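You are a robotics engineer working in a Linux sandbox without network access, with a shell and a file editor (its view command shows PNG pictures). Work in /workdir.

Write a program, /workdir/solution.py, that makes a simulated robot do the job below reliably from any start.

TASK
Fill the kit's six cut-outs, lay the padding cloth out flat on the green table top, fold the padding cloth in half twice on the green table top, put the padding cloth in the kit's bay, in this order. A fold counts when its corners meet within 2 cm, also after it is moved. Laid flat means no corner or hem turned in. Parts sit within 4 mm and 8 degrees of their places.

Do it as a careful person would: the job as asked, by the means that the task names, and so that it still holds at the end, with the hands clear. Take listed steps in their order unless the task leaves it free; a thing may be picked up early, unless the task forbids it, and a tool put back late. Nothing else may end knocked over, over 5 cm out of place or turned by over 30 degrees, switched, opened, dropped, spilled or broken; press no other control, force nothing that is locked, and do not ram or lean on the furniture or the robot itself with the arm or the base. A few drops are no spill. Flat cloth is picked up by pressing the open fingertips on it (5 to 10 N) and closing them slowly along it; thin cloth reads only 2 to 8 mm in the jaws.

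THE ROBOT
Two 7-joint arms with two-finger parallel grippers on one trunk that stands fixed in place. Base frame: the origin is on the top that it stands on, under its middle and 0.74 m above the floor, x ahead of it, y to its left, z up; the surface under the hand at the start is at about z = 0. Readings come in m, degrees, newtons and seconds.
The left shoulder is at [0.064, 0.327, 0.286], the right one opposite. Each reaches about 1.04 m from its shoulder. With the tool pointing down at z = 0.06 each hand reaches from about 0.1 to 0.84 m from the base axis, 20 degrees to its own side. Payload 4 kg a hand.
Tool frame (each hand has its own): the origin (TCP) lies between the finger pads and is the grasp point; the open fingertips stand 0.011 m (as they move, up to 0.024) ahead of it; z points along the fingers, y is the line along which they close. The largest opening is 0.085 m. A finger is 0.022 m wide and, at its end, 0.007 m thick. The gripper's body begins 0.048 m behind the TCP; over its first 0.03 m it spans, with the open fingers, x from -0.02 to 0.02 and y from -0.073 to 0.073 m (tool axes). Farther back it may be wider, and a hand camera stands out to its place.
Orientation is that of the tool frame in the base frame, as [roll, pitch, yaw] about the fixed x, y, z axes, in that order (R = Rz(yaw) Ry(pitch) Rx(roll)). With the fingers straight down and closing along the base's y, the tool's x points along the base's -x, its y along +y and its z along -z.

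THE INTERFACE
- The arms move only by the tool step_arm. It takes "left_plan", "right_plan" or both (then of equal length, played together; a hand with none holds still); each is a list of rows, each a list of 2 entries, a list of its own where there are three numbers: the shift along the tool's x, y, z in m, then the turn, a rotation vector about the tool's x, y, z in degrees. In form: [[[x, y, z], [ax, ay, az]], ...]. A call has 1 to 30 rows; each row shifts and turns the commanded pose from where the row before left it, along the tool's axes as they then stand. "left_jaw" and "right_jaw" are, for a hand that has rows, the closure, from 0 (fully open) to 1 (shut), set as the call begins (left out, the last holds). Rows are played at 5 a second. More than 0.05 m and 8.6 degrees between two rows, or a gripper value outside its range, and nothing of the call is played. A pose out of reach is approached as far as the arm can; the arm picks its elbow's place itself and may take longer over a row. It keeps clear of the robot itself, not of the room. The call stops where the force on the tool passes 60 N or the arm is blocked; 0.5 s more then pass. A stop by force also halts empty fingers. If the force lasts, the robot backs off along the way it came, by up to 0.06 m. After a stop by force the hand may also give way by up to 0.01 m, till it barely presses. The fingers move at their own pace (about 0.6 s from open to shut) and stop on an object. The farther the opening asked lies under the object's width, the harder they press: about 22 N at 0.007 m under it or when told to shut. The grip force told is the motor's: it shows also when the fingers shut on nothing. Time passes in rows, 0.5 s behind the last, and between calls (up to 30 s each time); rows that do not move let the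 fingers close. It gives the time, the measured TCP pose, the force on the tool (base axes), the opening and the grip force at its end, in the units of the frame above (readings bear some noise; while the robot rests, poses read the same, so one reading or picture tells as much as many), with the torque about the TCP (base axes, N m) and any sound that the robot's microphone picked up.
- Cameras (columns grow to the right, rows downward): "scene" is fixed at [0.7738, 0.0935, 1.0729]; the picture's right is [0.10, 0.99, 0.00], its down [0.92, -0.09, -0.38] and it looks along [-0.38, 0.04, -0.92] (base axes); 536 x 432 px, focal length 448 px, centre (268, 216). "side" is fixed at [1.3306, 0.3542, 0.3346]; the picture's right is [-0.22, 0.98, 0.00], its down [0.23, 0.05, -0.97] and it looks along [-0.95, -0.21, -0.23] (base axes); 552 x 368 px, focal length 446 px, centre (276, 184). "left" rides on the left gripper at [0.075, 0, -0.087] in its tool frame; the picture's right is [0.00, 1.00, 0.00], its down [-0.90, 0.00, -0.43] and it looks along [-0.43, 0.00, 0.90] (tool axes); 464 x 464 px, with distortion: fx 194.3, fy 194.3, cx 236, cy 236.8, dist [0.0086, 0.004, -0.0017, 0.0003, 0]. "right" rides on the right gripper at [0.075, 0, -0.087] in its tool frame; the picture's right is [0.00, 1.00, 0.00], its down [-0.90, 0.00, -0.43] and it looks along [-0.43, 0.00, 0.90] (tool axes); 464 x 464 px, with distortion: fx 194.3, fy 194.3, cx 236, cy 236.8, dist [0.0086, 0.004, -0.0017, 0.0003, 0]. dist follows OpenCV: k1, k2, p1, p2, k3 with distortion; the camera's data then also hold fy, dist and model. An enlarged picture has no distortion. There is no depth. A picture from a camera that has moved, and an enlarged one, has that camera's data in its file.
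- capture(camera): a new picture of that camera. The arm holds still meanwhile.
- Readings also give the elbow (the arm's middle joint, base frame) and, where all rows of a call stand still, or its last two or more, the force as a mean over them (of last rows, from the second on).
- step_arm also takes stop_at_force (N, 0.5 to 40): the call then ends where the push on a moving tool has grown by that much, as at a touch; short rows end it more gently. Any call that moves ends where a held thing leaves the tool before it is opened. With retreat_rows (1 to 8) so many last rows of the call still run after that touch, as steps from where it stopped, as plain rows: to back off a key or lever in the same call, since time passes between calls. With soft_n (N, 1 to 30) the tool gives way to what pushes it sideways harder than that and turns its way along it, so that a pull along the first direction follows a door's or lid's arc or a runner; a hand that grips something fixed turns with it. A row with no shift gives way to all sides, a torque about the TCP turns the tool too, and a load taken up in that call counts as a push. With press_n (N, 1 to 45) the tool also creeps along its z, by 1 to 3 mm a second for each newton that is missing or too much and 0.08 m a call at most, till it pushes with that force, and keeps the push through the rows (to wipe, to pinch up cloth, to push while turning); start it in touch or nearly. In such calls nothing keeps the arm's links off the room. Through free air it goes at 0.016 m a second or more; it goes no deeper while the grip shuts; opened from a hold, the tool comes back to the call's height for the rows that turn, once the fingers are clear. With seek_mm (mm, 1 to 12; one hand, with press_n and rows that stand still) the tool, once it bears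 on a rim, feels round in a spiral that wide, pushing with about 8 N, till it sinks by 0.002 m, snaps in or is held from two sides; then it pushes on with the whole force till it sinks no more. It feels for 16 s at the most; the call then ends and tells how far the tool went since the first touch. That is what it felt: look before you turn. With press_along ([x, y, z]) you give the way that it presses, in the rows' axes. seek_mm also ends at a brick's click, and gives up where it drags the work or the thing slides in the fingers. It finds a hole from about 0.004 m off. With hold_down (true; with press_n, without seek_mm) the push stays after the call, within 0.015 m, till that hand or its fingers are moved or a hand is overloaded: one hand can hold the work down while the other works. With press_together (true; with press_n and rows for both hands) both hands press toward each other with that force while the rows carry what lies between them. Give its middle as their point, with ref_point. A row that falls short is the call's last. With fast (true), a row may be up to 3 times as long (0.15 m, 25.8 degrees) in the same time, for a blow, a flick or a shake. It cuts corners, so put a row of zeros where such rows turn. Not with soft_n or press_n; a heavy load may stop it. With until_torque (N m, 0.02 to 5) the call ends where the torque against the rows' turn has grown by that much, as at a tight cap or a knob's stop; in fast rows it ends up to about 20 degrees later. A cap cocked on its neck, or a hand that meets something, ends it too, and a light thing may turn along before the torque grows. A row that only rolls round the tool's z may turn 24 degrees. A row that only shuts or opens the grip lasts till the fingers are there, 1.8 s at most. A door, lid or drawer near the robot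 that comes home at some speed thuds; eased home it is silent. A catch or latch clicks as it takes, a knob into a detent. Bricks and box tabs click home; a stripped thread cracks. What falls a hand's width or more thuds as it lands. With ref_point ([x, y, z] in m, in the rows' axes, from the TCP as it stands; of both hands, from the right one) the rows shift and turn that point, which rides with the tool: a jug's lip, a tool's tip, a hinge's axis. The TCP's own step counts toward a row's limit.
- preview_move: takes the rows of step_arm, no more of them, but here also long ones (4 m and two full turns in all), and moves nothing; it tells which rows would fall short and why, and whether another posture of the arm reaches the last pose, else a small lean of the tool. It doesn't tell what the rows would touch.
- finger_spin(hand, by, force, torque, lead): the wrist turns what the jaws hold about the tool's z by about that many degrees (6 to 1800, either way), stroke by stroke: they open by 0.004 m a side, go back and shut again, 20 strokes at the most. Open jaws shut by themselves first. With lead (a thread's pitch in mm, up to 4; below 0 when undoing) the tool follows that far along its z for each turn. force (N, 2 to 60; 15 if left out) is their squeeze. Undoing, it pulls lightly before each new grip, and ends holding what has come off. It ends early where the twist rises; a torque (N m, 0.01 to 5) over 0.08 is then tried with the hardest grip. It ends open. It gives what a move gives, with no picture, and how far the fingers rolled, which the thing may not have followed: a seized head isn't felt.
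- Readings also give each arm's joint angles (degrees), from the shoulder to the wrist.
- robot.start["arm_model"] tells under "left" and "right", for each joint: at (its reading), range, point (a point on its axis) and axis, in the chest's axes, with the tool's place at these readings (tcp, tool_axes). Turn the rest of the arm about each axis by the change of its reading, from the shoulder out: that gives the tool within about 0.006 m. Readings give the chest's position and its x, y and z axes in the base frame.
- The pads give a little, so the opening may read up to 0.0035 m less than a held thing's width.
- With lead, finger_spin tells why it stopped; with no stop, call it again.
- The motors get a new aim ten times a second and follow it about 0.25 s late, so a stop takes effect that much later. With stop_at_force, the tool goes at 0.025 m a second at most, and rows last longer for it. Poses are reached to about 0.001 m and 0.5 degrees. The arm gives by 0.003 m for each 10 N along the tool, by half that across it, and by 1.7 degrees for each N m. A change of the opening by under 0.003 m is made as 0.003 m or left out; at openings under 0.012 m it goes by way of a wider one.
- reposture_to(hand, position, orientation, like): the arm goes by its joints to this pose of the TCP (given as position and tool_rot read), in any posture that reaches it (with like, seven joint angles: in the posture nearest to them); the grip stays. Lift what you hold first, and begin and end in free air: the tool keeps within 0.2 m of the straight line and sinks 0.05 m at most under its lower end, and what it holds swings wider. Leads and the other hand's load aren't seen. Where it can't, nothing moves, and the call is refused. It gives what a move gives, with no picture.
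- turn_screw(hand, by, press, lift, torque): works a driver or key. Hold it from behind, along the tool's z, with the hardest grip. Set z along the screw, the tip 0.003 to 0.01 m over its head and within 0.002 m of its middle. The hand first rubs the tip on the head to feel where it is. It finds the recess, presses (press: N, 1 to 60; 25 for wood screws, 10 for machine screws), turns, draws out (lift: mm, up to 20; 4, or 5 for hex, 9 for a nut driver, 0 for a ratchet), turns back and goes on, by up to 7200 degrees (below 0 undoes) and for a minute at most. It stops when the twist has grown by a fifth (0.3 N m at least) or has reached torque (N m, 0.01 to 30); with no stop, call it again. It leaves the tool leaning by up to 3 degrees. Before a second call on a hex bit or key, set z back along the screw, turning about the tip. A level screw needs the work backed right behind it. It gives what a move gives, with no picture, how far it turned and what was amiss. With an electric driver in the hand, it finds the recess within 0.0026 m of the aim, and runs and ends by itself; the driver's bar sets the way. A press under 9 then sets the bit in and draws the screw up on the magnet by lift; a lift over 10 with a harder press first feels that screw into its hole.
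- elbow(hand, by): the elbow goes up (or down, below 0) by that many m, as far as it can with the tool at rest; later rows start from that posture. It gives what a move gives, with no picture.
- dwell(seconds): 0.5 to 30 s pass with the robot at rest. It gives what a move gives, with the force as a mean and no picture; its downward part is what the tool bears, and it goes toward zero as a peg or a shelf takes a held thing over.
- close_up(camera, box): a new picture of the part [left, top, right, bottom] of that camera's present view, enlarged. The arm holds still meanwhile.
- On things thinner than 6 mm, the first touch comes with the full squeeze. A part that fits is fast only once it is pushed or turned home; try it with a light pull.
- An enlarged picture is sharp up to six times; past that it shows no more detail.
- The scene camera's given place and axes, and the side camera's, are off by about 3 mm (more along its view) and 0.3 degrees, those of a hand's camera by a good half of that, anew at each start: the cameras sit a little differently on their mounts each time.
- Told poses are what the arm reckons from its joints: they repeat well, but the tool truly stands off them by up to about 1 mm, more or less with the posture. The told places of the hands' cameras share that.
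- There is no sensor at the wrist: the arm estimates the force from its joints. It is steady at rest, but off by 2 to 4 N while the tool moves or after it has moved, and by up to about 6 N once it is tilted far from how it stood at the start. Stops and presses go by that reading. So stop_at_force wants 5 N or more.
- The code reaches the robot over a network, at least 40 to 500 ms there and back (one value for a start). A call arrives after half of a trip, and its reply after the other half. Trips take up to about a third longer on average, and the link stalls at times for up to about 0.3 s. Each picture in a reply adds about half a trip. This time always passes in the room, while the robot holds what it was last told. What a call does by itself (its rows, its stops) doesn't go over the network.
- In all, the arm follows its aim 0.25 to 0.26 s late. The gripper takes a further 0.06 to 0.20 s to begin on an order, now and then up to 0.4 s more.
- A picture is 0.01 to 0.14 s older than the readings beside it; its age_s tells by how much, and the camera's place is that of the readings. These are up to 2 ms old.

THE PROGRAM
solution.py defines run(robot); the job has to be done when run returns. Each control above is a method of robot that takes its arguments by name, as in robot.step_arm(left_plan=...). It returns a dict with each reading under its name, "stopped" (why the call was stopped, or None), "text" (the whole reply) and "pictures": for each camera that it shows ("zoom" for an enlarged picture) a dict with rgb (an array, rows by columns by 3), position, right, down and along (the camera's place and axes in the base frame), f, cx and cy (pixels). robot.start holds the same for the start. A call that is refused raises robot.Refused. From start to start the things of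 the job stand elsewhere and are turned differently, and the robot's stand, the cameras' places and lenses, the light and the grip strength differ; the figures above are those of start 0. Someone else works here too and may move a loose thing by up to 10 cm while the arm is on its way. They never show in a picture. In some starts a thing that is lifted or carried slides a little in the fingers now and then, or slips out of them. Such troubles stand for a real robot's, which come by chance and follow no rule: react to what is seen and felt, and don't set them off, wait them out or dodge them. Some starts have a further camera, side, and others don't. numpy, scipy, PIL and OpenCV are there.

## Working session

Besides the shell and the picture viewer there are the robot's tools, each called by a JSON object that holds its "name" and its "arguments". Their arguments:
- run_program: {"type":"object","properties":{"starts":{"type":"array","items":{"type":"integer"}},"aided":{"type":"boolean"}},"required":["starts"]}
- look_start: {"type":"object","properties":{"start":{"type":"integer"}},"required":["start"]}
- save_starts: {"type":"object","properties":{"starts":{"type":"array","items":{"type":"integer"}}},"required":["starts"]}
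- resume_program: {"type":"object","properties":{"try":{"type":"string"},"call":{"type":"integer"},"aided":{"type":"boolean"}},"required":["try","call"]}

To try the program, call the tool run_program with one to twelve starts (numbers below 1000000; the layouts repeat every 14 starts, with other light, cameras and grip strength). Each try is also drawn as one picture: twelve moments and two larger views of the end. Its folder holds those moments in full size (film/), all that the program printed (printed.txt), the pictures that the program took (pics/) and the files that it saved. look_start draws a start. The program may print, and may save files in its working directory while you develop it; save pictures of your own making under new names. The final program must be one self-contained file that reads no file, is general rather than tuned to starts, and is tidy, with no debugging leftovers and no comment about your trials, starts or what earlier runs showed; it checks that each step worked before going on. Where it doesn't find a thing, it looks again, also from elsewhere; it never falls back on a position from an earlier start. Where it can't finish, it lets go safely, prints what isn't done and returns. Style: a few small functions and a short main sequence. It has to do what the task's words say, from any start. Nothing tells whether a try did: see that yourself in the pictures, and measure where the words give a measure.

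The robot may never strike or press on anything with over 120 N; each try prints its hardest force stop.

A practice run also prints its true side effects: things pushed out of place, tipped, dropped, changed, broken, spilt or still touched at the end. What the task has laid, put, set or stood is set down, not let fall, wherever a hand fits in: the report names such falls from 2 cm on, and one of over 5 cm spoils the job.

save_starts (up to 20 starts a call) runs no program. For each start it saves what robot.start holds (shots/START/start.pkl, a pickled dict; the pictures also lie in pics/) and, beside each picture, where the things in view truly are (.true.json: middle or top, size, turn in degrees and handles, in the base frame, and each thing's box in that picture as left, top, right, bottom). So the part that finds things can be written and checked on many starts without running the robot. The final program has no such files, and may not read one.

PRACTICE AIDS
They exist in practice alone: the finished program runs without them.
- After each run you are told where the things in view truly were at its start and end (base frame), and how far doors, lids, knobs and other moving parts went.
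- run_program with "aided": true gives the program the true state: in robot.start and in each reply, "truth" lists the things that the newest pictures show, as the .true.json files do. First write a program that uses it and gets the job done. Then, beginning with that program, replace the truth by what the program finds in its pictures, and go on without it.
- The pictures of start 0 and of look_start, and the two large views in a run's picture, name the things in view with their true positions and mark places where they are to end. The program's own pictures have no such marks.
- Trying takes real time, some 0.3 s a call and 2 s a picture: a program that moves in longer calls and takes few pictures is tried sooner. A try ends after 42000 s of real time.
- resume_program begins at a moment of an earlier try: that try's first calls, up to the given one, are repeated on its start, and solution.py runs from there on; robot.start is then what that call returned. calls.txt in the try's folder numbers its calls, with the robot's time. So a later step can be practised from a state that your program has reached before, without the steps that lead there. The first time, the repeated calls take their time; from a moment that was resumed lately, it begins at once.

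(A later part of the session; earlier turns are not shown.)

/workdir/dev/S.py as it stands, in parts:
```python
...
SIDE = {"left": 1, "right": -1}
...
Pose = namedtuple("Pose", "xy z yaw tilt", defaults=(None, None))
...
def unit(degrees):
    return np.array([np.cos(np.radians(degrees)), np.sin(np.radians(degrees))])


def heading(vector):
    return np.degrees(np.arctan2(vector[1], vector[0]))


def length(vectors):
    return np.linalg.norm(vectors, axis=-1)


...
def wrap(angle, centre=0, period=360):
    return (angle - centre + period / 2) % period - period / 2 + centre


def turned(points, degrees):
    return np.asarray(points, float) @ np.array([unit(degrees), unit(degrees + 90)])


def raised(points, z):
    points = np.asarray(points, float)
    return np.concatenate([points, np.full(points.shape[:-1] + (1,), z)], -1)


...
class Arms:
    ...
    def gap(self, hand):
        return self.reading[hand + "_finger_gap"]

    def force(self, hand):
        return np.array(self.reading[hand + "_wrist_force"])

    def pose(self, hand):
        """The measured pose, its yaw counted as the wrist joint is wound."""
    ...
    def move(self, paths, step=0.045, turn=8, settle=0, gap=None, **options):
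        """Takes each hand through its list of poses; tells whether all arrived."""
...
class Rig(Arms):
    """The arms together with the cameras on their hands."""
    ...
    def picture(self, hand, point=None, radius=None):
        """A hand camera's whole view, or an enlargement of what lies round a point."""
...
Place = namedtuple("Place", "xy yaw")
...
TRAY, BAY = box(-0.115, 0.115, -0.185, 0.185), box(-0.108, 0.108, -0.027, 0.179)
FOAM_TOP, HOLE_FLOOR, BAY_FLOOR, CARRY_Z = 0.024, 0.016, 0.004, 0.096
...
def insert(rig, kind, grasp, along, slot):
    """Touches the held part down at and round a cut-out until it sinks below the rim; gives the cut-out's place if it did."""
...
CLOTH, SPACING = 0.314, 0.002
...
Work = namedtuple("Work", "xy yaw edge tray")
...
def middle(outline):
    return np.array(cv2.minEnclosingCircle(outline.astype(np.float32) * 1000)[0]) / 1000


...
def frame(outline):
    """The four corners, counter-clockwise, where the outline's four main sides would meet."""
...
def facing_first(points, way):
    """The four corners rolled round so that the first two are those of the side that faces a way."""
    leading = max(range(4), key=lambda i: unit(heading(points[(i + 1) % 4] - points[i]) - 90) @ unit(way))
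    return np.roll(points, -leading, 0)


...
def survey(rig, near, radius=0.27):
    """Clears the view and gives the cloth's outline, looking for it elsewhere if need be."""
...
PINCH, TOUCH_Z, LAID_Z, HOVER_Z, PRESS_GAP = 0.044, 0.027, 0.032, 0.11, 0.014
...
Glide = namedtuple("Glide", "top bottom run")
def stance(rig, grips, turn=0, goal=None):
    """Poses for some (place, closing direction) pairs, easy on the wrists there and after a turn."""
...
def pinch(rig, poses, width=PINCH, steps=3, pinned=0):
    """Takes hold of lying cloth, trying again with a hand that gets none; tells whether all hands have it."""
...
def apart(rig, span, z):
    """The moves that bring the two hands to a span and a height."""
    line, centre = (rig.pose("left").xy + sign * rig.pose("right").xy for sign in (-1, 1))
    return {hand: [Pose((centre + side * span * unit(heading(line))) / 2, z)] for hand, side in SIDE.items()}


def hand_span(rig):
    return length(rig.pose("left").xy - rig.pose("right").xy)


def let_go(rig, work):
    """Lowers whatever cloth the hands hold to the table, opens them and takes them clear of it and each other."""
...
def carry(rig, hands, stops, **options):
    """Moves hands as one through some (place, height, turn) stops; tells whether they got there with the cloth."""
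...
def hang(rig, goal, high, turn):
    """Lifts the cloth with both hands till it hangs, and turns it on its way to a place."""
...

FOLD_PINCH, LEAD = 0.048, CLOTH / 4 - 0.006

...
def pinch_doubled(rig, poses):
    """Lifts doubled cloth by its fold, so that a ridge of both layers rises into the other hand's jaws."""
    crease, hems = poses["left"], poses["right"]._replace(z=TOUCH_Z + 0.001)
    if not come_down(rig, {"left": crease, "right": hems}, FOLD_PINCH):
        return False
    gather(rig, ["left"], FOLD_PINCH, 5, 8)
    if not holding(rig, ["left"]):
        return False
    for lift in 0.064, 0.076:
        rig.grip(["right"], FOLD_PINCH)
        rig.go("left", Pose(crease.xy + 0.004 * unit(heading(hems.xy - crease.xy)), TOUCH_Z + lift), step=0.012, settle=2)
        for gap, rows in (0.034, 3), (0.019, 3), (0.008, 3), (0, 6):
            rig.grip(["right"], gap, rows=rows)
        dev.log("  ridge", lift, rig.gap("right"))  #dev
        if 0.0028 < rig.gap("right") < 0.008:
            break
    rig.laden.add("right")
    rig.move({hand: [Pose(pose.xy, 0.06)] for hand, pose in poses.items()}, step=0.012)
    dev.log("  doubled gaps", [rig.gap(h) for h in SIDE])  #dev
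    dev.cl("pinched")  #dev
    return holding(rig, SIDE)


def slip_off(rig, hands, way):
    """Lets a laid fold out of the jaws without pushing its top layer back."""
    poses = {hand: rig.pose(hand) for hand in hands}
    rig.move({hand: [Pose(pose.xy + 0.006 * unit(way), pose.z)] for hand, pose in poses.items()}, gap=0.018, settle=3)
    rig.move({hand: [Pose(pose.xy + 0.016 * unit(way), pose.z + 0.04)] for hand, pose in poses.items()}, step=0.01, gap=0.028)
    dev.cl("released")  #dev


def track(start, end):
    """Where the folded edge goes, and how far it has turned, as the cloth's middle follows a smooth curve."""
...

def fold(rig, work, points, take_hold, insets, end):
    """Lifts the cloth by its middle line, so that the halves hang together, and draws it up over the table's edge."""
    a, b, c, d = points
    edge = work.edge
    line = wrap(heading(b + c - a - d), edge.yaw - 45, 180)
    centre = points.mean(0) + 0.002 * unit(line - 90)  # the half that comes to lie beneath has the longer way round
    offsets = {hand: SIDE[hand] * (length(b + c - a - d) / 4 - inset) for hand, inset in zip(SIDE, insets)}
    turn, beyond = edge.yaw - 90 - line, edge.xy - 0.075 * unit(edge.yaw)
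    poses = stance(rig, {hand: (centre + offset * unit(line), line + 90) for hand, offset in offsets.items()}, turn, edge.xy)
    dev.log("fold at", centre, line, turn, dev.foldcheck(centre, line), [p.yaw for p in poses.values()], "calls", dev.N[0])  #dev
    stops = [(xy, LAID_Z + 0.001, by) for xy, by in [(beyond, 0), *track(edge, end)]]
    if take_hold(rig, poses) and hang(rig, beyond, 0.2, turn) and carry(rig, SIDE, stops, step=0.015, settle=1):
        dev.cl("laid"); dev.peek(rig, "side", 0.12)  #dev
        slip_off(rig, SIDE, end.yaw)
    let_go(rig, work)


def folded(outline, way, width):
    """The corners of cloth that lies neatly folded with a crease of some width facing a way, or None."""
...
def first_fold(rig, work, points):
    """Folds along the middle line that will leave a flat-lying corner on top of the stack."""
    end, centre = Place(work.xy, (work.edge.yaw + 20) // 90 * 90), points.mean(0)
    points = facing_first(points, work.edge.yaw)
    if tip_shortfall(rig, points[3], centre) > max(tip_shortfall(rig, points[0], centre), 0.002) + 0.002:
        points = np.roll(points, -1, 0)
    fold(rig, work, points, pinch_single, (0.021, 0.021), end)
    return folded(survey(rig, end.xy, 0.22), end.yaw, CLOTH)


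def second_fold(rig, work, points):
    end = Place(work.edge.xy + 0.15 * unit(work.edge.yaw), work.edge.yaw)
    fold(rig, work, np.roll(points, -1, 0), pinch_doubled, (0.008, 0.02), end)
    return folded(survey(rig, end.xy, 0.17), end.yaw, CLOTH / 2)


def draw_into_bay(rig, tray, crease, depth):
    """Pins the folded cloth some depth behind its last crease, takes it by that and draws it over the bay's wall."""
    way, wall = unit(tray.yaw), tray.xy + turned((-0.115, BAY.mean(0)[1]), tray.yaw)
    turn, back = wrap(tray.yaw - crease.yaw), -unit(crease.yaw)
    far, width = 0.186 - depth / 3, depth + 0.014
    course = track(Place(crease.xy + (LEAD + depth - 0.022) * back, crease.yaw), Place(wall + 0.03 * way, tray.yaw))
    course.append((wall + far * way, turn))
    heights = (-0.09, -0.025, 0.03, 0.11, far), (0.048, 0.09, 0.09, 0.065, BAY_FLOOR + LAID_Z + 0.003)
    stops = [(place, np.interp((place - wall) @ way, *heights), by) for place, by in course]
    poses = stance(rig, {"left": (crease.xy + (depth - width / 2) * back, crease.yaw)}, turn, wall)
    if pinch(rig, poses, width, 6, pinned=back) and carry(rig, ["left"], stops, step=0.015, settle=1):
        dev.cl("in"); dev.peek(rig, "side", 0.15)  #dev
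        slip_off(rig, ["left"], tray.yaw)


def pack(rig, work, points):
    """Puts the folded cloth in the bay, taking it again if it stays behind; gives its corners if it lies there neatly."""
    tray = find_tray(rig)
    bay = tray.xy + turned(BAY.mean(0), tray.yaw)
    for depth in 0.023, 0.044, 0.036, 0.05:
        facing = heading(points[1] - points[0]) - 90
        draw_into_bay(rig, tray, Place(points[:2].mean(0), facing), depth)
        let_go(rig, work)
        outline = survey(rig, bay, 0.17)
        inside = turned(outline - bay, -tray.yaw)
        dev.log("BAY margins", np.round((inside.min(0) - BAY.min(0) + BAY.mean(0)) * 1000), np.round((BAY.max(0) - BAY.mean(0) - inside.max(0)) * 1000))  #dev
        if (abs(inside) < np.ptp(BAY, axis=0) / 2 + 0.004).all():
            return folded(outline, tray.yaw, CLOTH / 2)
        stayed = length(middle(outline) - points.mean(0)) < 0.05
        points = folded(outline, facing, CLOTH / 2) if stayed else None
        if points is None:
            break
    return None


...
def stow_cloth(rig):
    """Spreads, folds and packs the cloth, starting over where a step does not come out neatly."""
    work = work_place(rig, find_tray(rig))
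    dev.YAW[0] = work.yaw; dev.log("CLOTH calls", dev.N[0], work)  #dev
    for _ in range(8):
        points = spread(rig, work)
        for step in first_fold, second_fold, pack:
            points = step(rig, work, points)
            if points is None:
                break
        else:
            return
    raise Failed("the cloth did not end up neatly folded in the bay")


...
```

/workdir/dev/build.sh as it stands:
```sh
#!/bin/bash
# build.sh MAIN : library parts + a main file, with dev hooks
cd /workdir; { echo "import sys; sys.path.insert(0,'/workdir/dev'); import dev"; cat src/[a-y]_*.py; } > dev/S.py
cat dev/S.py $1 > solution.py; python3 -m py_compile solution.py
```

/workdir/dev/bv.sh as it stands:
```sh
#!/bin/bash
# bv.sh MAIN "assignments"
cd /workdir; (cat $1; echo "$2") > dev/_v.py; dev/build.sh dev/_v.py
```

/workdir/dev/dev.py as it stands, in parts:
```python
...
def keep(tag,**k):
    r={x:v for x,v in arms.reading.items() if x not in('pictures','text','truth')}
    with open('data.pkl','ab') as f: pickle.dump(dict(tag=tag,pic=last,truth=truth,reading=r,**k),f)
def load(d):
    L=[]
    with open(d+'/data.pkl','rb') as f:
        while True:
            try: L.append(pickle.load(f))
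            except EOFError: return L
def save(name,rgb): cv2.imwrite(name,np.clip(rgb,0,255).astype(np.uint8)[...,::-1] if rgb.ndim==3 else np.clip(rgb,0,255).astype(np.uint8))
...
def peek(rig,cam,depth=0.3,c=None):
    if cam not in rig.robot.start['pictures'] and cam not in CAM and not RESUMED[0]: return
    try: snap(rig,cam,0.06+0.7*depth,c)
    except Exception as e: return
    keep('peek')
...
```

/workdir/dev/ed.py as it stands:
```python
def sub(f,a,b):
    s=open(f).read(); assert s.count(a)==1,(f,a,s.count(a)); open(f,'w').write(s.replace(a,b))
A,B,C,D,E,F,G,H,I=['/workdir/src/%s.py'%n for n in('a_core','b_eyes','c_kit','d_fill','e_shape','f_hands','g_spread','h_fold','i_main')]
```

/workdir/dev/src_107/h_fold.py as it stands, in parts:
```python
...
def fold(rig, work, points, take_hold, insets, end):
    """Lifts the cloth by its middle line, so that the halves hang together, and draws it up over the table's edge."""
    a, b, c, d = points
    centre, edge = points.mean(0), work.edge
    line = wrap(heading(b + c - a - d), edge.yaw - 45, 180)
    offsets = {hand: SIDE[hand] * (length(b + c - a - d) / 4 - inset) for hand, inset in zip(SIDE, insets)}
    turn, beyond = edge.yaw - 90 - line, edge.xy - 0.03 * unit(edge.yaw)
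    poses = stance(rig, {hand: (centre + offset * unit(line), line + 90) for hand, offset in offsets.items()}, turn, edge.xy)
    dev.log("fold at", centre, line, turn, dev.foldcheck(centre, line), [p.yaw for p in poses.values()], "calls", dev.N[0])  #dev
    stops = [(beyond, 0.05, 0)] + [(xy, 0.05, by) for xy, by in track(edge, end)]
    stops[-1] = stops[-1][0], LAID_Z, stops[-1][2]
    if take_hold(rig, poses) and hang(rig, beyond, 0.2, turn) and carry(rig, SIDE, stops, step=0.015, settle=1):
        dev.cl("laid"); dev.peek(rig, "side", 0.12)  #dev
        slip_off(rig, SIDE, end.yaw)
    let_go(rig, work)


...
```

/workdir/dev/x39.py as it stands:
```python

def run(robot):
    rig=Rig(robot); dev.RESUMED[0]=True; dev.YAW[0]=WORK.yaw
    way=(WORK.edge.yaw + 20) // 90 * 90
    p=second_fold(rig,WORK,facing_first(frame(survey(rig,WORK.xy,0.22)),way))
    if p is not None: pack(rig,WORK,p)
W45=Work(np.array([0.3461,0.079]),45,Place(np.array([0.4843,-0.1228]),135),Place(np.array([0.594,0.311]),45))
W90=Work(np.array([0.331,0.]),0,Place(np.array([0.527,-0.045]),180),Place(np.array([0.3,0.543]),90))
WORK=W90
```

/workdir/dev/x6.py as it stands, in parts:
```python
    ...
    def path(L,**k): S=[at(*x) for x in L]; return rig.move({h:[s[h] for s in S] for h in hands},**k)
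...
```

View /workdir/dev/m1.png

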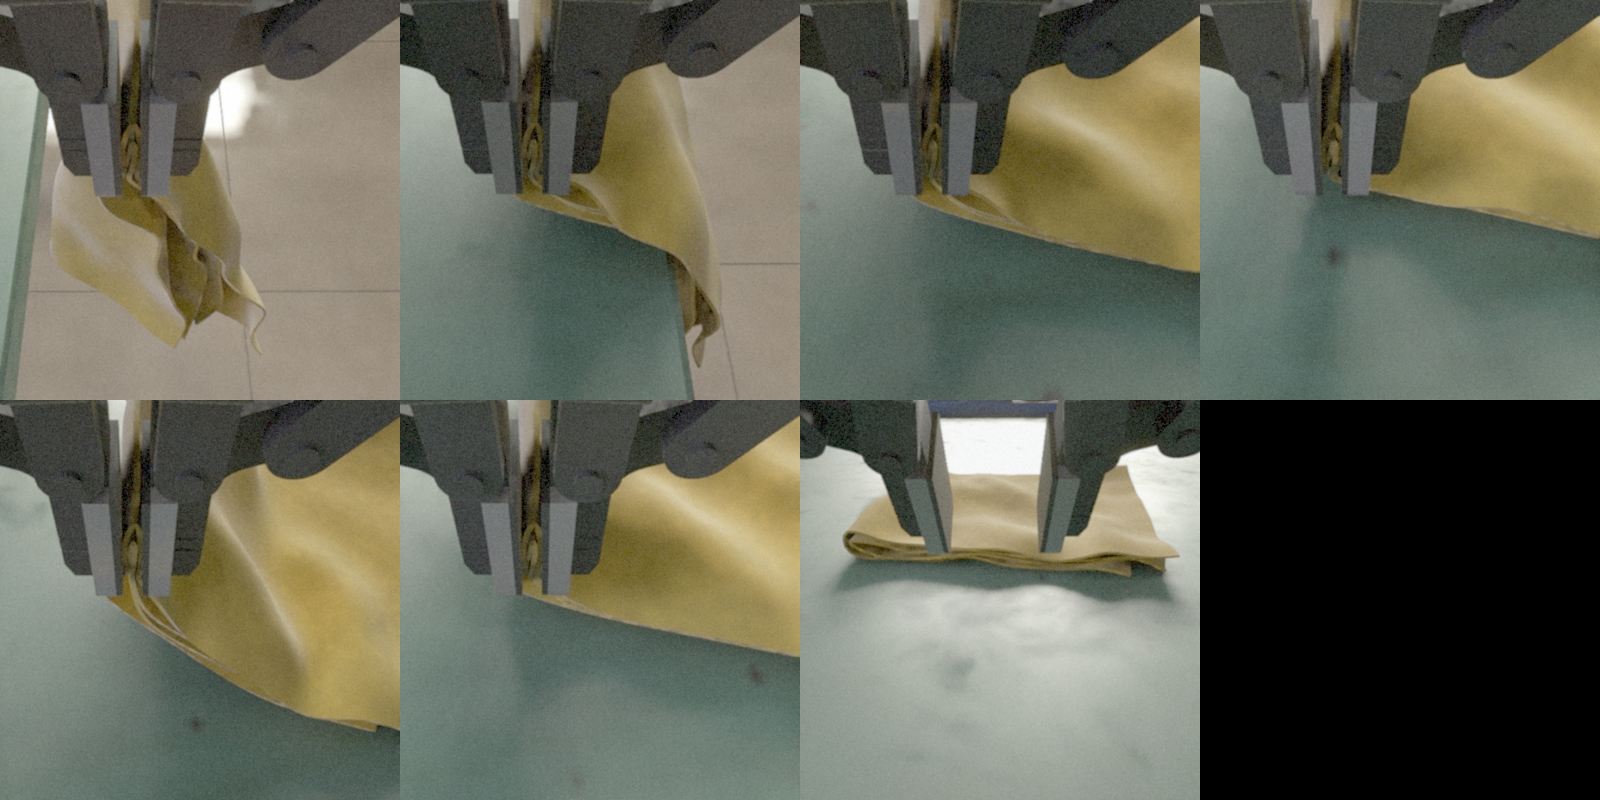

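```bash
cd /workdir && python3 - <<'E'
import sys; sys.path.insert(0,'dev')
from ed import *
sub(H,'''    stops = [(xy, LAID_Z + 0.001, by) for xy, by in [(beyond, 0), *track(edge, end)]]
''','''    stops = [(beyond, 0.05, 0)] + [(xy, 0.05, by) for xy, by in track(edge, end)]
    stops[-1] = stops[-1][0], LAID_Z, stops[-1][2]
''')
s=open(H).read(); i=s.index('def draw_into_bay'); j=s.index('def pack')
s=s[:i]+'''def last_crease(points):
    return Place(points[:2].mean(0), heading(points[1] - points[0]) - 90)


def way_into_bay(tray, crease, depth):
    """The stops that take the folded cloth, held some depth behind its crease, over the bay's wall."""
    way, wall = unit(tray.yaw), tray.xy + turned((-0.115, BAY.mean(0)[1]), tray.yaw)
    start, far = crease.xy - (LEAD + depth - 0.022) * unit(crease.yaw), 0.186 - depth / 3
    course = track(Place(start, crease.yaw), Place(wall + 0.03 * way, tray.yaw))
    course.append((wall + far * way, course[-1][1]))
    heights = (-0.09, -0.025, 0.03, 0.11, far), (0.048, 0.09, 0.09, 0.065, BAY_FLOOR + LAID_Z + 0.003)
    return [(xy, np.interp((xy - wall) @ way, *heights), by) for xy, by in course]


def draw(rig, work, crease, depth, stops):
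    """Pins the folded cloth some depth behind its crease, takes it by that and draws it through some stops."""
    back, width, (goal, _, turn) = -unit(crease.yaw), depth + 0.014, stops[-1]
    poses = stance(rig, {"left": (crease.xy + (depth - width / 2) * back, crease.yaw)}, turn, goal)
    if pinch(rig, poses, width, 6, pinned=back) and carry(rig, ["left"], stops, step=0.015, settle=1):
        dev.cl("in"); dev.peek(rig, "side", 0.15)  #dev
        slip_off(rig, ["left"], crease.yaw + turn)
    let_go(rig, work)


def tighten(rig, work, points):
    """Draws the folded cloth a little way along the table, which takes the slack out of its lowest layer."""
    crease, heights = last_crease(points), (0.06, 0.095, 0.095, 0.06, LAID_Z + 0.003)
    stops = [(xy, z, by) for (xy, _, by), z in zip(way_into_bay(work.tray, crease, DEPTHS[0]), heights)]
    draw(rig, work, crease, DEPTHS[0], stops)
    outline = survey(rig, stops[2][0], 0.2)
    moved = length(middle(outline) - points.mean(0)) > 0.05
    return folded(outline, crease.yaw + moved * stops[-1][2], CLOTH / 2)


'''+s[j:]
open(H,'w').write(s)
sub(H,'''    for depth in 0.023, 0.044, 0.036, 0.05:
        facing = heading(points[1] - points[0]) - 90
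        draw_into_bay(rig, tray, Place(points[:2].mean(0), facing), depth)
        let_go(rig, work)
''','''    for depth in DEPTHS:
        crease = last_crease(points)
        draw(rig, work, crease, depth, way_into_bay(tray, crease, depth))
''')
sub(H,'folded(outline, facing, CLOTH / 2) if stayed','folded(outline, crease.yaw, CLOTH / 2) if stayed')
sub(H,'FOLD_PINCH, LEAD = 0.048, CLOTH / 4 - 0.006','FOLD_PINCH, LEAD, DEPTHS = 0.048, CLOTH / 4 - 0.006, (0.023, 0.044, 0.036, 0.05)')
sub(I,'first_fold, second_fold, pack:','first_fold, second_fold, tighten, pack:')
E
sed -i 's/    if p is not None: pack(rig,WORK,p)/    if p is not None: p=tighten(rig,WORK,p)\n    if p is not None: pack(rig,WORK,p)/' dev/x39.py; dev/bv.sh dev/x39.py ""
```

```text
(no output)
```

{"name": "resume_program", "arguments": {"try": "107_start48", "call": 1089, "aided": true}}

```text
start 48: the program ran to its end; ended at 2310 s after 96 calls; force stops 0; side effects: none; picture: runs/116_start48/film.png
truly, at the start (base frame, m): lashing coil middle [0.355, 0.203, 0.013], turned -131.0 degrees; small cam buckle middle [0.214, 0.258, 0.01], turned -112.0 degrees; edge guard middle [0.213, 0.154, 0.018], turned -160.0 degrees; lashing coil middle [0.459, 0.156, 0.013], turned 172.0 degrees; small cam buckle middle [0.32, 0.302, 0.01], turned 117.0 degrees; edge guard middle [0.236, 0.348, 0.018], turned 94.0 degrees; padding cloth middle [0.34, -0.082, 0.018], its own corners [[0.393, -0.167, 0.01], [0.397, -0.079, 0.001], [0.371, 0.002, 0.001], [0.249, -0.101, 0.001]], 23% lying open; green table top top [0.18, 0.21, 0.0], turned 90.0 degrees; kit's bay top [0.224, 0.54, 0.004], turned 90.0 degrees; kit tray middle [0.3, 0.54, 0.012], turned 90.0 degrees
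truly, at the end (base frame, m): lashing coil middle [0.372, 0.474, 0.029], turned -131.0 degrees; small cam buckle middle [0.44, 0.546, 0.026], turned 90.0 degrees; edge guard middle [0.372, 0.614, 0.034], turned 90.0 degrees; lashing coil middle [0.44, 0.474, 0.029], turned -173.0 degrees; small cam buckle middle [0.372, 0.545, 0.026], turned 90.0 degrees; edge guard middle [0.439, 0.613, 0.034], turned 180.0 degrees; padding cloth middle [0.226, 0.539, 0.008], its own corners [[0.157, 0.461, 0.005], [0.159, 0.462, 0.007], [0.155, 0.461, 0.019], [0.154, 0.465, 0.005]], 26% lying open; green table top top [0.18, 0.21, 0.0], turned 90.0 degrees; kit's bay top [0.224, 0.54, 0.004], turned 90.0 degrees; kit tray middle [0.3, 0.54, 0.012], turned 90.0 degrees; leaflet middle [-0.021, 0.615, 0.133], turned 90.0 degrees
```

```bash
cd /workdir && cut -c1-160 runs/116_start48/log.txt | tail -28
```

```text
 2181   doubled gaps [0.005 0.0063]
 2181   # pinched (370 -120 7) (380 116 1) (384 116 7) (373 -117 7) open 0.36 top 0.071 sides [236 7 233 4] diag [236 233]
 2187   gaps [0.0033 0.005]
 2187   # hang (619 -123 59) (622 -119 60) (649 -128 66) (618 -121 64) open 0.08 top 0.209 sides [5 29 32 5] diag [31 6]
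 2196   # laid (423 -130 1) (423 -128 3) (427 -135 12) (410 -133 1) open 0.22 top 0.045 sides [3 12 20 13] diag [13 14]
 2199   # released (424 -130 1) (423 -128 3) (428 -134 14) (411 -133 1) open 0.25 top 0.02 sides [3 13 21 13] diag [14 13]
 2218 RESULT fold2 max 21
 2218   # folded (424 -130 1) (423 -128 3) (428 -134 14) (411 -133 1) open 0.25 top 0.02 sides [3 13 21 13] diag [14 13]
 2218 CHECK excess [-1.  6.  6.  6.] astray 3 missing [1 2 2 3] calls 46
 2226   pressed [[left 0.025 8.9 [-0.6367  0.4946]]]
 2239   pinched [[left 0.0069 6.4 0.0272 [ 0.3016 -0.0436] 81.5]]
 2239   # pinched (426 -131 1) (425 -129 3) (430 -134 13) (413 -134 1) open 0.24 top 0.025 sides [3 12 21 13] diag [13 13]
 2244   # in (174 17 1) (175 19 3) (173 14 14) (167 28 1) open 0.25 top 0.024 sides [3 12 20 13] diag [13 12]
 2247   # released (173 20 1) (174 21 3) (171 17 15) (166 30 1) open 0.26 top 0.018 sides [2 13 20 12] diag [14 12]
 2262 RESULT fold2 max 20
 2262   # folded (173 20 1) (174 21 3) (171 17 15) (166 30 1) open 0.26 top 0.018 sides [2 13 20 12] diag [14 12]
 2262 CHECK excess [2. 7. 7. 8.] astray 2 missing [2 1 1 3] calls 69
 2264 tray 0.7001 [0.3   0.543] 90
 2273   pressed [[left 0.0279 6.3 [ 7.6738 -7.2474]]]
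 2283   pinched [[left 0.005 30.9 0.028 [0.2124 0.1695] 191.8]]
 2283   # pinched (171 23 1) (172 24 3) (169 20 14) (164 33 1) open 0.25 top 0.025 sides [2 12 19 12] diag [13 12]
 2291   # in (157 459 5) (159 460 7) (156 458 19) (155 463 5) open 0.25 top 0.031 sides [3 13 15 4] diag [14 5]
 2294   # released (157 461 5) (159 462 7) (155 461 19) (154 465 5) open 0.26 top 0.02 sides [3 13 15 5] diag [14 6]
 2300 reposture left [-41.5 37.6 -50.3 54.8 27.7 98.3 1.8]
 2310 BAY margins [15. 15.] [30. 21.]
 2310 RESULT fold2 max 15
 2310   # folded (157 461 5) (159 462 7) (155 461 19) (154 465 5) open 0.26 top 0.02 sides [3 13 15 5] diag [14 6]
 2310 CHECK excess [4. 6. 5. 6.] astray 3 missing [2 1 0 3] calls 96
```

```bash
cd /workdir && python3 - <<'E'
import sys; sys.path.insert(0,'dev')
from ed import *
s=open(H).read(); i=s.index('def tighten'); j=s.index('def pack')
open(H,'w').write(s[:i]+s[j:])
sub(I,'first_fold, second_fold, tighten, pack:','first_fold, second_fold, pack:')
sub(H,'''    edge = work.edge
    line = wrap(heading(b + c - a - d), edge.yaw - 45, 180)
    centre = points.mean(0) + 0.002 * unit(line - 90)  # the half that comes to lie beneath has the longer way round
''','''    centre, edge = points.mean(0), work.edge
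    line = wrap(heading(b + c - a - d), edge.yaw - 45, 180)
''')
sub(H,'''    stops = [(beyond, 0.05, 0)] + [(xy, 0.05, by) for xy, by in track(edge, end)]
    stops[-1] = stops[-1][0], LAID_Z, stops[-1][2]
''','''    course = [(beyond, 0), *track(edge, end._replace(xy=end.xy - glide.run * unit(end.yaw)))]
    stops = [(xy, glide.top, by) for xy, by in course] + [(end.xy + LEAD * unit(end.yaw), glide.bottom, course[-1][1])]
''')
sub(H,'def fold(rig, work, points, take_hold, insets, end):','def fold(rig, work, points, take_hold, insets, end, glide):')
sub(H,'(0.021, 0.021), end)','(0.021, 0.021), end, Glide(0.05, LAID_Z, 0.02))')
sub(H,'(0.008, 0.02), end)','(0.008, 0.02), end, Glide(0.115, LAID_Z, 0.038))')
E
sed -i '/tighten/d' dev/x39.py; dev/bv.sh dev/x39.py "pack=lambda *a:None"
```

```text
(no output)
```

{"name": "resume_program", "arguments": {"try": "107_start48", "call": 1089, "aided": true}}

```text
start 48: the program ran to its end; ended at 2220 s after 46 calls; force stops 0; side effects: none; picture: runs/117_start48/film.png
truly, at the start (base frame, m): lashing coil middle [0.355, 0.203, 0.013], turned -131.0 degrees; small cam buckle middle [0.214, 0.258, 0.01], turned -112.0 degrees; edge guard middle [0.213, 0.154, 0.018], turned -160.0 degrees; lashing coil middle [0.459, 0.156, 0.013], turned 172.0 degrees; small cam buckle middle [0.32, 0.302, 0.01], turned 117.0 degrees; edge guard middle [0.236, 0.348, 0.018], turned 94.0 degrees; padding cloth middle [0.34, -0.082, 0.018], its own corners [[0.393, -0.167, 0.01], [0.397, -0.079, 0.001], [0.371, 0.002, 0.001], [0.249, -0.101, 0.001]], 23% lying open; green table top top [0.18, 0.21, 0.0], turned 90.0 degrees; kit's bay top [0.224, 0.54, 0.004], turned 90.0 degrees; kit tray middle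 [0.3, 0.54, 0.012], turned 90.0 degrees
truly, at the end (base frame, m): lashing coil middle [0.372, 0.474, 0.029], turned -131.0 degrees; small cam buckle middle [0.44, 0.546, 0.026], turned 90.0 degrees; edge guard middle [0.372, 0.614, 0.034], turned 90.0 degrees; lashing coil middle [0.44, 0.474, 0.029], turned -173.0 degrees; small cam buckle middle [0.372, 0.545, 0.026], turned 90.0 degrees; edge guard middle [0.439, 0.613, 0.034], turned 180.0 degrees; padding cloth middle [0.355, -0.051, 0.006], its own corners [[0.415, -0.134, 0.001], [0.42, -0.129, 0.001], [0.426, -0.134, 0.012], [0.397, -0.138, 0.002]], 24% lying open; green table top top [0.18, 0.21, 0.0], turned 90.0 degrees; kit's bay top [0.224, 0.54, 0.004], turned 90.0 degrees
```

```bash
cd /workdir && cut -c1-160 runs/117_start48/log.txt | tail -12; python3 dev/vw.py 3 520 peek,cloth 117_start48@1:
```

```text
 2146   pressed [[left 0.024 6.6 [-10.8901   0.6116]]]
 2155   pinched [[left 0.0036 30.9 0.0268 [ 0.2471 -0.0004] 179]]
 2179   ridge 0.064 0.0059
 2181   doubled gaps [0.0033 0.005]
 2181   # pinched (376 -113 8) (381 112 1) (385 111 8) (379 -109 6) open 0.36 top 0.071 sides [225 8 220 5] diag [224 221]
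 2188   gaps [0.0033 0.005]
 2188   # hang (612 -120 58) (621 -122 60) (645 -129 66) (596 -137 73) open 0.09 top 0.21 sides [9 26 50 28] diag [35 32]
 2196   # laid (415 -134 1) (419 -129 1) (426 -134 12) (396 -138 2) open 0.22 top 0.043 sides [6 14 32 19] diag [16 25]
 2200   # released (415 -134 1) (420 -129 1) (426 -134 12) (397 -138 2) open 0.24 top 0.032 sides [7 13 31 18] diag [16 25]
 2220 RESULT fold2 max 31
 2220   # folded (415 -134 1) (420 -129 1) (426 -134 12) (397 -138 2) open 0.24 top 0.032 sides [7 13 31 18] diag [16 25]
 2220 CHECK excess [-3.  7.  6.  3.] astray 6 missing [1 3 1 2] calls 46
```

View /workdir/dev/m1.png

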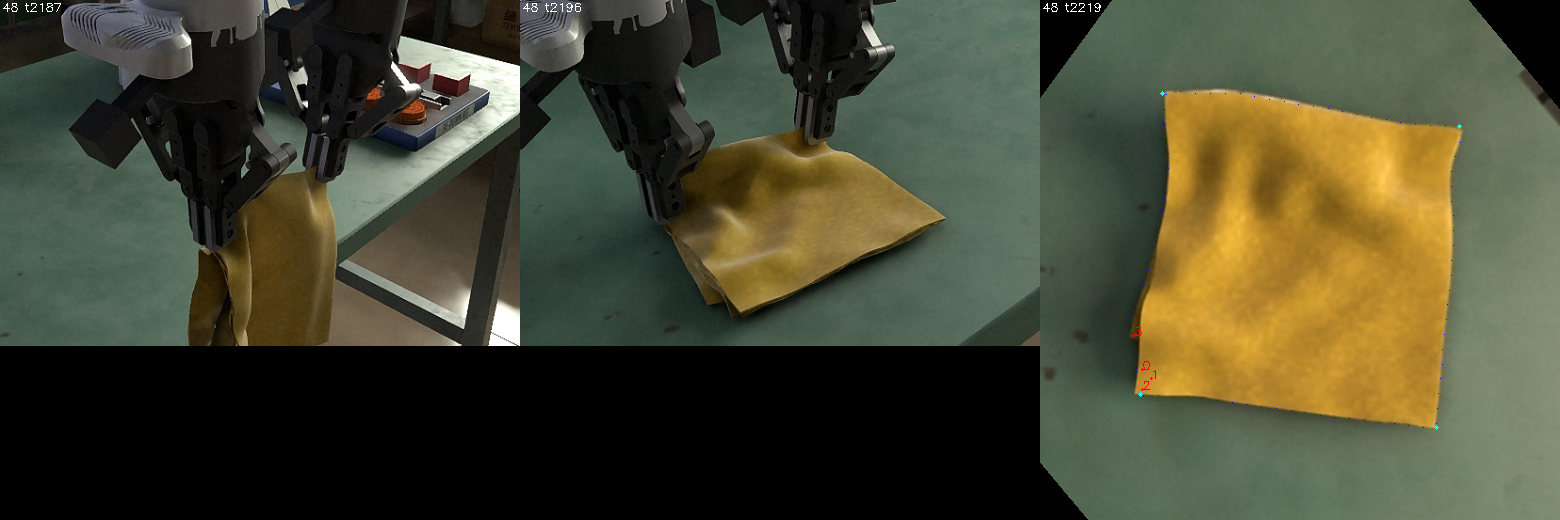

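```bash
cd /workdir && python3 - <<'E'
import sys; sys.path.insert(0,'dev')
from ed import *
sub(H,'''    course = [(beyond, 0), *track(edge, end._replace(xy=end.xy - glide.run * unit(end.yaw)))]
    stops = [(xy, glide.top, by) for xy, by in course] + [(end.xy + LEAD * unit(end.yaw), glide.bottom, course[-1][1])]
''','''    stops = [(beyond, 0.05, 0)] + [(xy, 0.05, by) for xy, by in track(edge, end)]
    stops[-1] = stops[-1][0], LAID_Z, stops[-1][2]
''')
sub(H,'def fold(rig, work, points, take_hold, insets, end, glide):','def fold(rig, work, points, take_hold, insets, end):')
sub(H,'(0.021, 0.021), end, Glide(0.05, LAID_Z, 0.02))','(0.021, 0.021), end)')
sub(H,'(0.008, 0.02), end, Glide(0.115, LAID_Z, 0.038))','(0.008, 0.02), end)')
sub(H,'''    rig.move({hand: [Pose(pose.xy, 0.06)] for hand, pose in poses.items()}, step=0.012)
''','''    rig.move(apart(rig, np.hypot(hand_span(rig), lift), 0.07), step=0.012)
''')
sub(H,'''[rig.gap(h) for h in SIDE])  #dev
    dev.cl("pinched")''','''[rig.gap(h) for h in SIDE], "span", hand_span(rig), rig.force("left"), rig.force("right"))  #dev
    dev.cl("pinched")''')
E
dev/bv.sh dev/x39.py "pack=lambda *a:None"
```

```text
(no output)
```

{"name": "resume_program", "arguments": {"try": "107_start48", "call": 1089, "aided": true}}

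```text
start 48: the program ran to its end; ended at 2216 s after 46 calls; force stops 0; side effects: none; picture: runs/118_start48/film.png
truly, at the start (base frame, m): lashing coil middle [0.355, 0.203, 0.013], turned -131.0 degrees; small cam buckle middle [0.214, 0.258, 0.01], turned -112.0 degrees; edge guard middle [0.213, 0.154, 0.018], turned -160.0 degrees; lashing coil middle [0.459, 0.156, 0.013], turned 172.0 degrees; small cam buckle middle [0.32, 0.302, 0.01], turned 117.0 degrees; edge guard middle [0.236, 0.348, 0.018], turned 94.0 degrees; padding cloth middle [0.34, -0.082, 0.018], its own corners [[0.393, -0.167, 0.01], [0.397, -0.079, 0.001], [0.371, 0.002, 0.001], [0.249, -0.101, 0.001]], 23% lying open; green table top top [0.18, 0.21, 0.0], turned 90.0 degrees; kit's bay top [0.224, 0.54, 0.004], turned 90.0 degrees; kit tray middle [0.3, 0.54, 0.012], turned 90.0 degrees
truly, at the end (base frame, m): lashing coil middle [0.372, 0.474, 0.029], turned -131.0 degrees; small cam buckle middle [0.44, 0.546, 0.026], turned 90.0 degrees; edge guard middle [0.372, 0.614, 0.034], turned 90.0 degrees; lashing coil middle [0.44, 0.474, 0.029], turned -173.0 degrees; small cam buckle middle [0.372, 0.545, 0.026], turned 90.0 degrees; edge guard middle [0.439, 0.613, 0.034], turned 180.0 degrees; padding cloth middle [0.36, -0.052, 0.005], its own corners [[0.426, -0.13, 0.001], [0.424, -0.135, 0.001], [0.427, -0.139, 0.011], [0.405, -0.135, 0.001]], 26% lying open; green table top top [0.18, 0.21, 0.0], turned 90.0 degrees; kit's bay top [0.224, 0.54, 0.004], turned 90.0 degrees
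```

```bash
cd /workdir && cut -c1-160 runs/118_start48/log.txt | tail -12; python3 dev/vw.py 3 520 peek,cloth 118_start48@1:
```

```text
 2147   pressed [[left 0.0244 9.2 [-11.1933   0.4358]]]
 2161   pinched [[left 0.005 3.5 0.0268 [ 0.2475 -0.002 ] 178.7]]
 2176   ridge 0.064 0.005
 2177   doubled gaps [0.005 0.005] span 0.1424 [ 0.8 -0.4  0. ] [-1.2  1.2 -2.9]
 2177   # pinched (376 -117 8) (388 108 1) (391 110 7) (380 -114 7) open 0.34 top 0.079 sides [225 7 224 5] diag [227 222]
 2184   gaps [0.0033 0.005]
 2184   # hang (592 -133 60) (607 -115 57) (637 -142 67) (565 -137 73) open 0.09 top 0.208 sides [24 42 72 30] diag [46 50]
 2192   # laid (426 -130 1) (424 -135 1) (426 -140 9) (405 -135 1) open 0.23 top 0.039 sides [5 10 23 22] diag [13 19]
 2196   # released (426 -130 1) (424 -135 1) (427 -139 11) (405 -135 1) open 0.26 top 0.018 sides [5 11 24 22] diag [13 19]
 2216 RESULT fold2 max 24
 2216   # folded (426 -130 1) (424 -135 1) (427 -139 11) (405 -135 1) open 0.26 top 0.018 sides [5 11 24 22] diag [13 19]
 2216 CHECK excess [-0.  5.  7.  7.] astray 4 missing [1 1 1 3] calls 46
```

View /workdir/dev/m1.png

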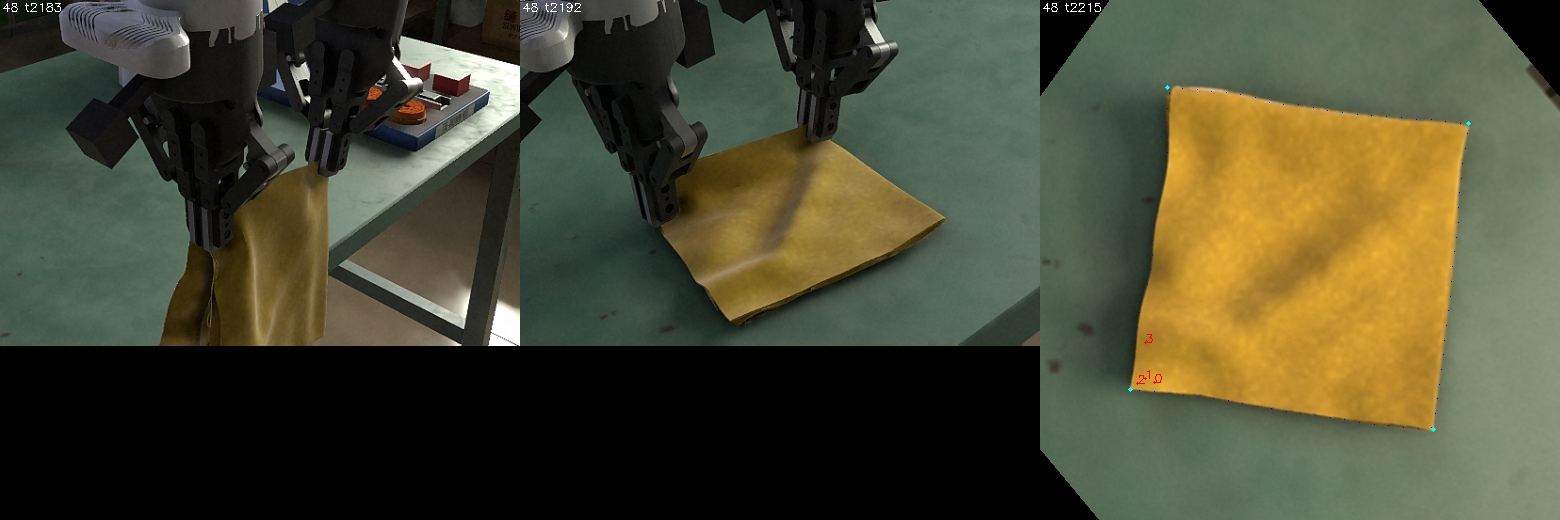

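```bash
cd /workdir && cat > dev/x41.py <<'E'

def see(rig,tag,r=0.05,back=0.015):
    p=rig.pose('right'); rig.picture('right',raised(p.xy-back*unit(WORK.edge.yaw),p.z-0.024),r); dev.keep('peek'); dev.cl(tag+' g%.1f'%(1000*rig.gap('right')))
def fold(rig, work, points, take_hold, insets, end):
    a, b, c, d = points
    edge = work.edge
    line = wrap(heading(b + c - a - d), edge.yaw - 45, 180)
    centre = points.mean(0)
    offsets = {hand: SIDE[hand] * (length(b + c - a - d) / 4 - inset) for hand, inset in zip(SIDE, insets)}
    turn, beyond = edge.yaw - 90 - line, edge.xy - 0.075 * unit(edge.yaw)
    poses = stance(rig, {hand: (centre + offset * unit(line), line + 90) for hand, offset in offsets.items()}, turn, edge.xy)
    way=unit(edge.yaw)
    take_hold(rig, poses); hang(rig, beyond, 0.2, turn)
    for k,(steps,opt) in enumerate(STAGES):
        carry(rig,SIDE,[(edge.xy+s*way,z,0) for s,z in steps],step=0.012,settle=2,**opt); see(rig,'stage%d'%k)
    slip_off(rig,SIDE,end.yaw)
    let_go(rig,work)
def run(robot):
    rig=Rig(robot); dev.RESUMED[0]=True; dev.YAW[0]=WORK.yaw
    way=(WORK.edge.yaw + 20) // 90 * 90
    points=facing_first(frame(survey(rig,WORK.xy,0.22)),way)
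    fold(rig, WORK, np.roll(points, -1, 0), pinch_doubled, (0.008, 0.02), Place(WORK.edge.xy,WORK.edge.yaw))
W90=Work(np.array([0.331,0.]),0,Place(np.array([0.527,-0.045]),180),Place(np.array([0.3,0.543]),90))
WORK=W90
E
dev/bv.sh dev/x41.py "STAGES=[([(-0.075,0.032),(0.03,0.032)],{}),([(0.04,0.032)],dict(right_jaw=1-0.013/0.085)),([(0.07,0.032)],{}),([(0.2,0.032)],{})]"
```

```text
(no output)
```

{"name": "resume_program", "arguments": {"try": "107_start48", "call": 1089, "aided": true}}

```text
start 48: the program ran to its end; ended at 2207 s after 44 calls; force stops 0; side effects: none; picture: runs/119_start48/film.png
truly, at the start (base frame, m): lashing coil middle [0.355, 0.203, 0.013], turned -131.0 degrees; small cam buckle middle [0.214, 0.258, 0.01], turned -112.0 degrees; edge guard middle [0.213, 0.154, 0.018], turned -160.0 degrees; lashing coil middle [0.459, 0.156, 0.013], turned 172.0 degrees; small cam buckle middle [0.32, 0.302, 0.01], turned 117.0 degrees; edge guard middle [0.236, 0.348, 0.018], turned 94.0 degrees; padding cloth middle [0.34, -0.082, 0.018], its own corners [[0.393, -0.167, 0.01], [0.397, -0.079, 0.001], [0.371, 0.002, 0.001], [0.249, -0.101, 0.001]], 23% lying open; green table top top [0.18, 0.21, 0.0], turned 90.0 degrees; kit's bay top [0.224, 0.54, 0.004], turned 90.0 degrees; kit tray middle [0.3, 0.54, 0.012], turned 90.0 degrees
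truly, at the end (base frame, m): lashing coil middle [0.372, 0.474, 0.029], turned -131.0 degrees; small cam buckle middle [0.44, 0.546, 0.026], turned 90.0 degrees; edge guard middle [0.372, 0.614, 0.034], turned 90.0 degrees; lashing coil middle [0.44, 0.474, 0.029], turned -173.0 degrees; small cam buckle middle [0.372, 0.545, 0.026], turned 90.0 degrees; edge guard middle [0.439, 0.613, 0.034], turned 180.0 degrees; padding cloth middle [0.388, -0.049, 0.004], its own corners [[0.457, -0.127, 0.001], [0.456, -0.127, 0.003], [0.455, -0.132, 0.013], [0.443, -0.129, 0.001]], 26% lying open; green table top top [0.18, 0.21, 0.0], turned 90.0 degrees; kit's bay top [0.224, 0.54, 0.004], turned 90.0 degrees
```

```bash
cd /workdir && cut -c1-140 runs/119_start48/log.txt && python3 - <<'E'
import sys; sys.path.insert(0,'dev')
import dev,cv2,numpy as np
L=[x for x in dev.load('runs/119_start48') if x['tag']=='peek'][1:]
T=[cv2.resize(np.clip(255*(np.asarray(x['pic']['rgb'])/255)**0.5,0,255),(400,400),interpolation=cv2.INTER_CUBIC)[::-1,::-1] for x in L]
dev.save('dev/m1.png',np.hstack(T[:4]))
E
```

```text
 2146   pressed [[left 0.024 8.4 [-10.9926   0.4507]]]
 2161   pinched [[left 0.0053 5.9 0.0267 [ 0.2476 -0.001 ] 179.2]]
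 2180   ridge 0.064 0.0063
 2182   doubled gaps [0.0053 0.0059] span 0.1434 [ 1.2 -0.3 -0.6] [-2.3 -1.4 -1.4]
 2182   # pinched (378 -113 8) (391 107 1) (395 107 7) (382 -109 7) open 0.35 top 0.076 sides [220 7 216 6] diag [221 216]
 2188   gaps [0.005 0.0059]
 2188   # hang (598 -131 54) (601 -131 57) (620 -143 60) (570 -135 72) open 0.07 top 0.206 sides [4 23 52 34] diag [26 35]
 2194   # stage0 g5.9 (538 -127 -80) (543 -126 -77) (556 -135 -77) (539 -131 -65) open 0.12 top 0.038 sides [6 16 21 16] diag [20 14]
 2196   # stage1 g13.2 (539 -127 -73) (544 -126 -70) (558 -135 -70) (540 -131 -59) open 0.14 top 0.037 sides [6 17 21 15] diag [21 13]
 2198   # stage2 g13.2 (539 -126 -43) (545 -126 -41) (560 -133 -38) (541 -130 -33) open 0.18 top 0.037 sides [6 17 20 11] diag [23 10]
 2201   # stage3 g13.2 (457 -127 1) (456 -127 3) (455 -132 13) (443 -129 1) open 0.24 top 0.037 sides [2 11 17 14] diag [13 13]
 2204   # released (457 -127 1) (456 -127 3) (455 -132 13) (443 -129 1) open 0.26 top 0.018 sides [2 11 17 14] diag [13 13]
```

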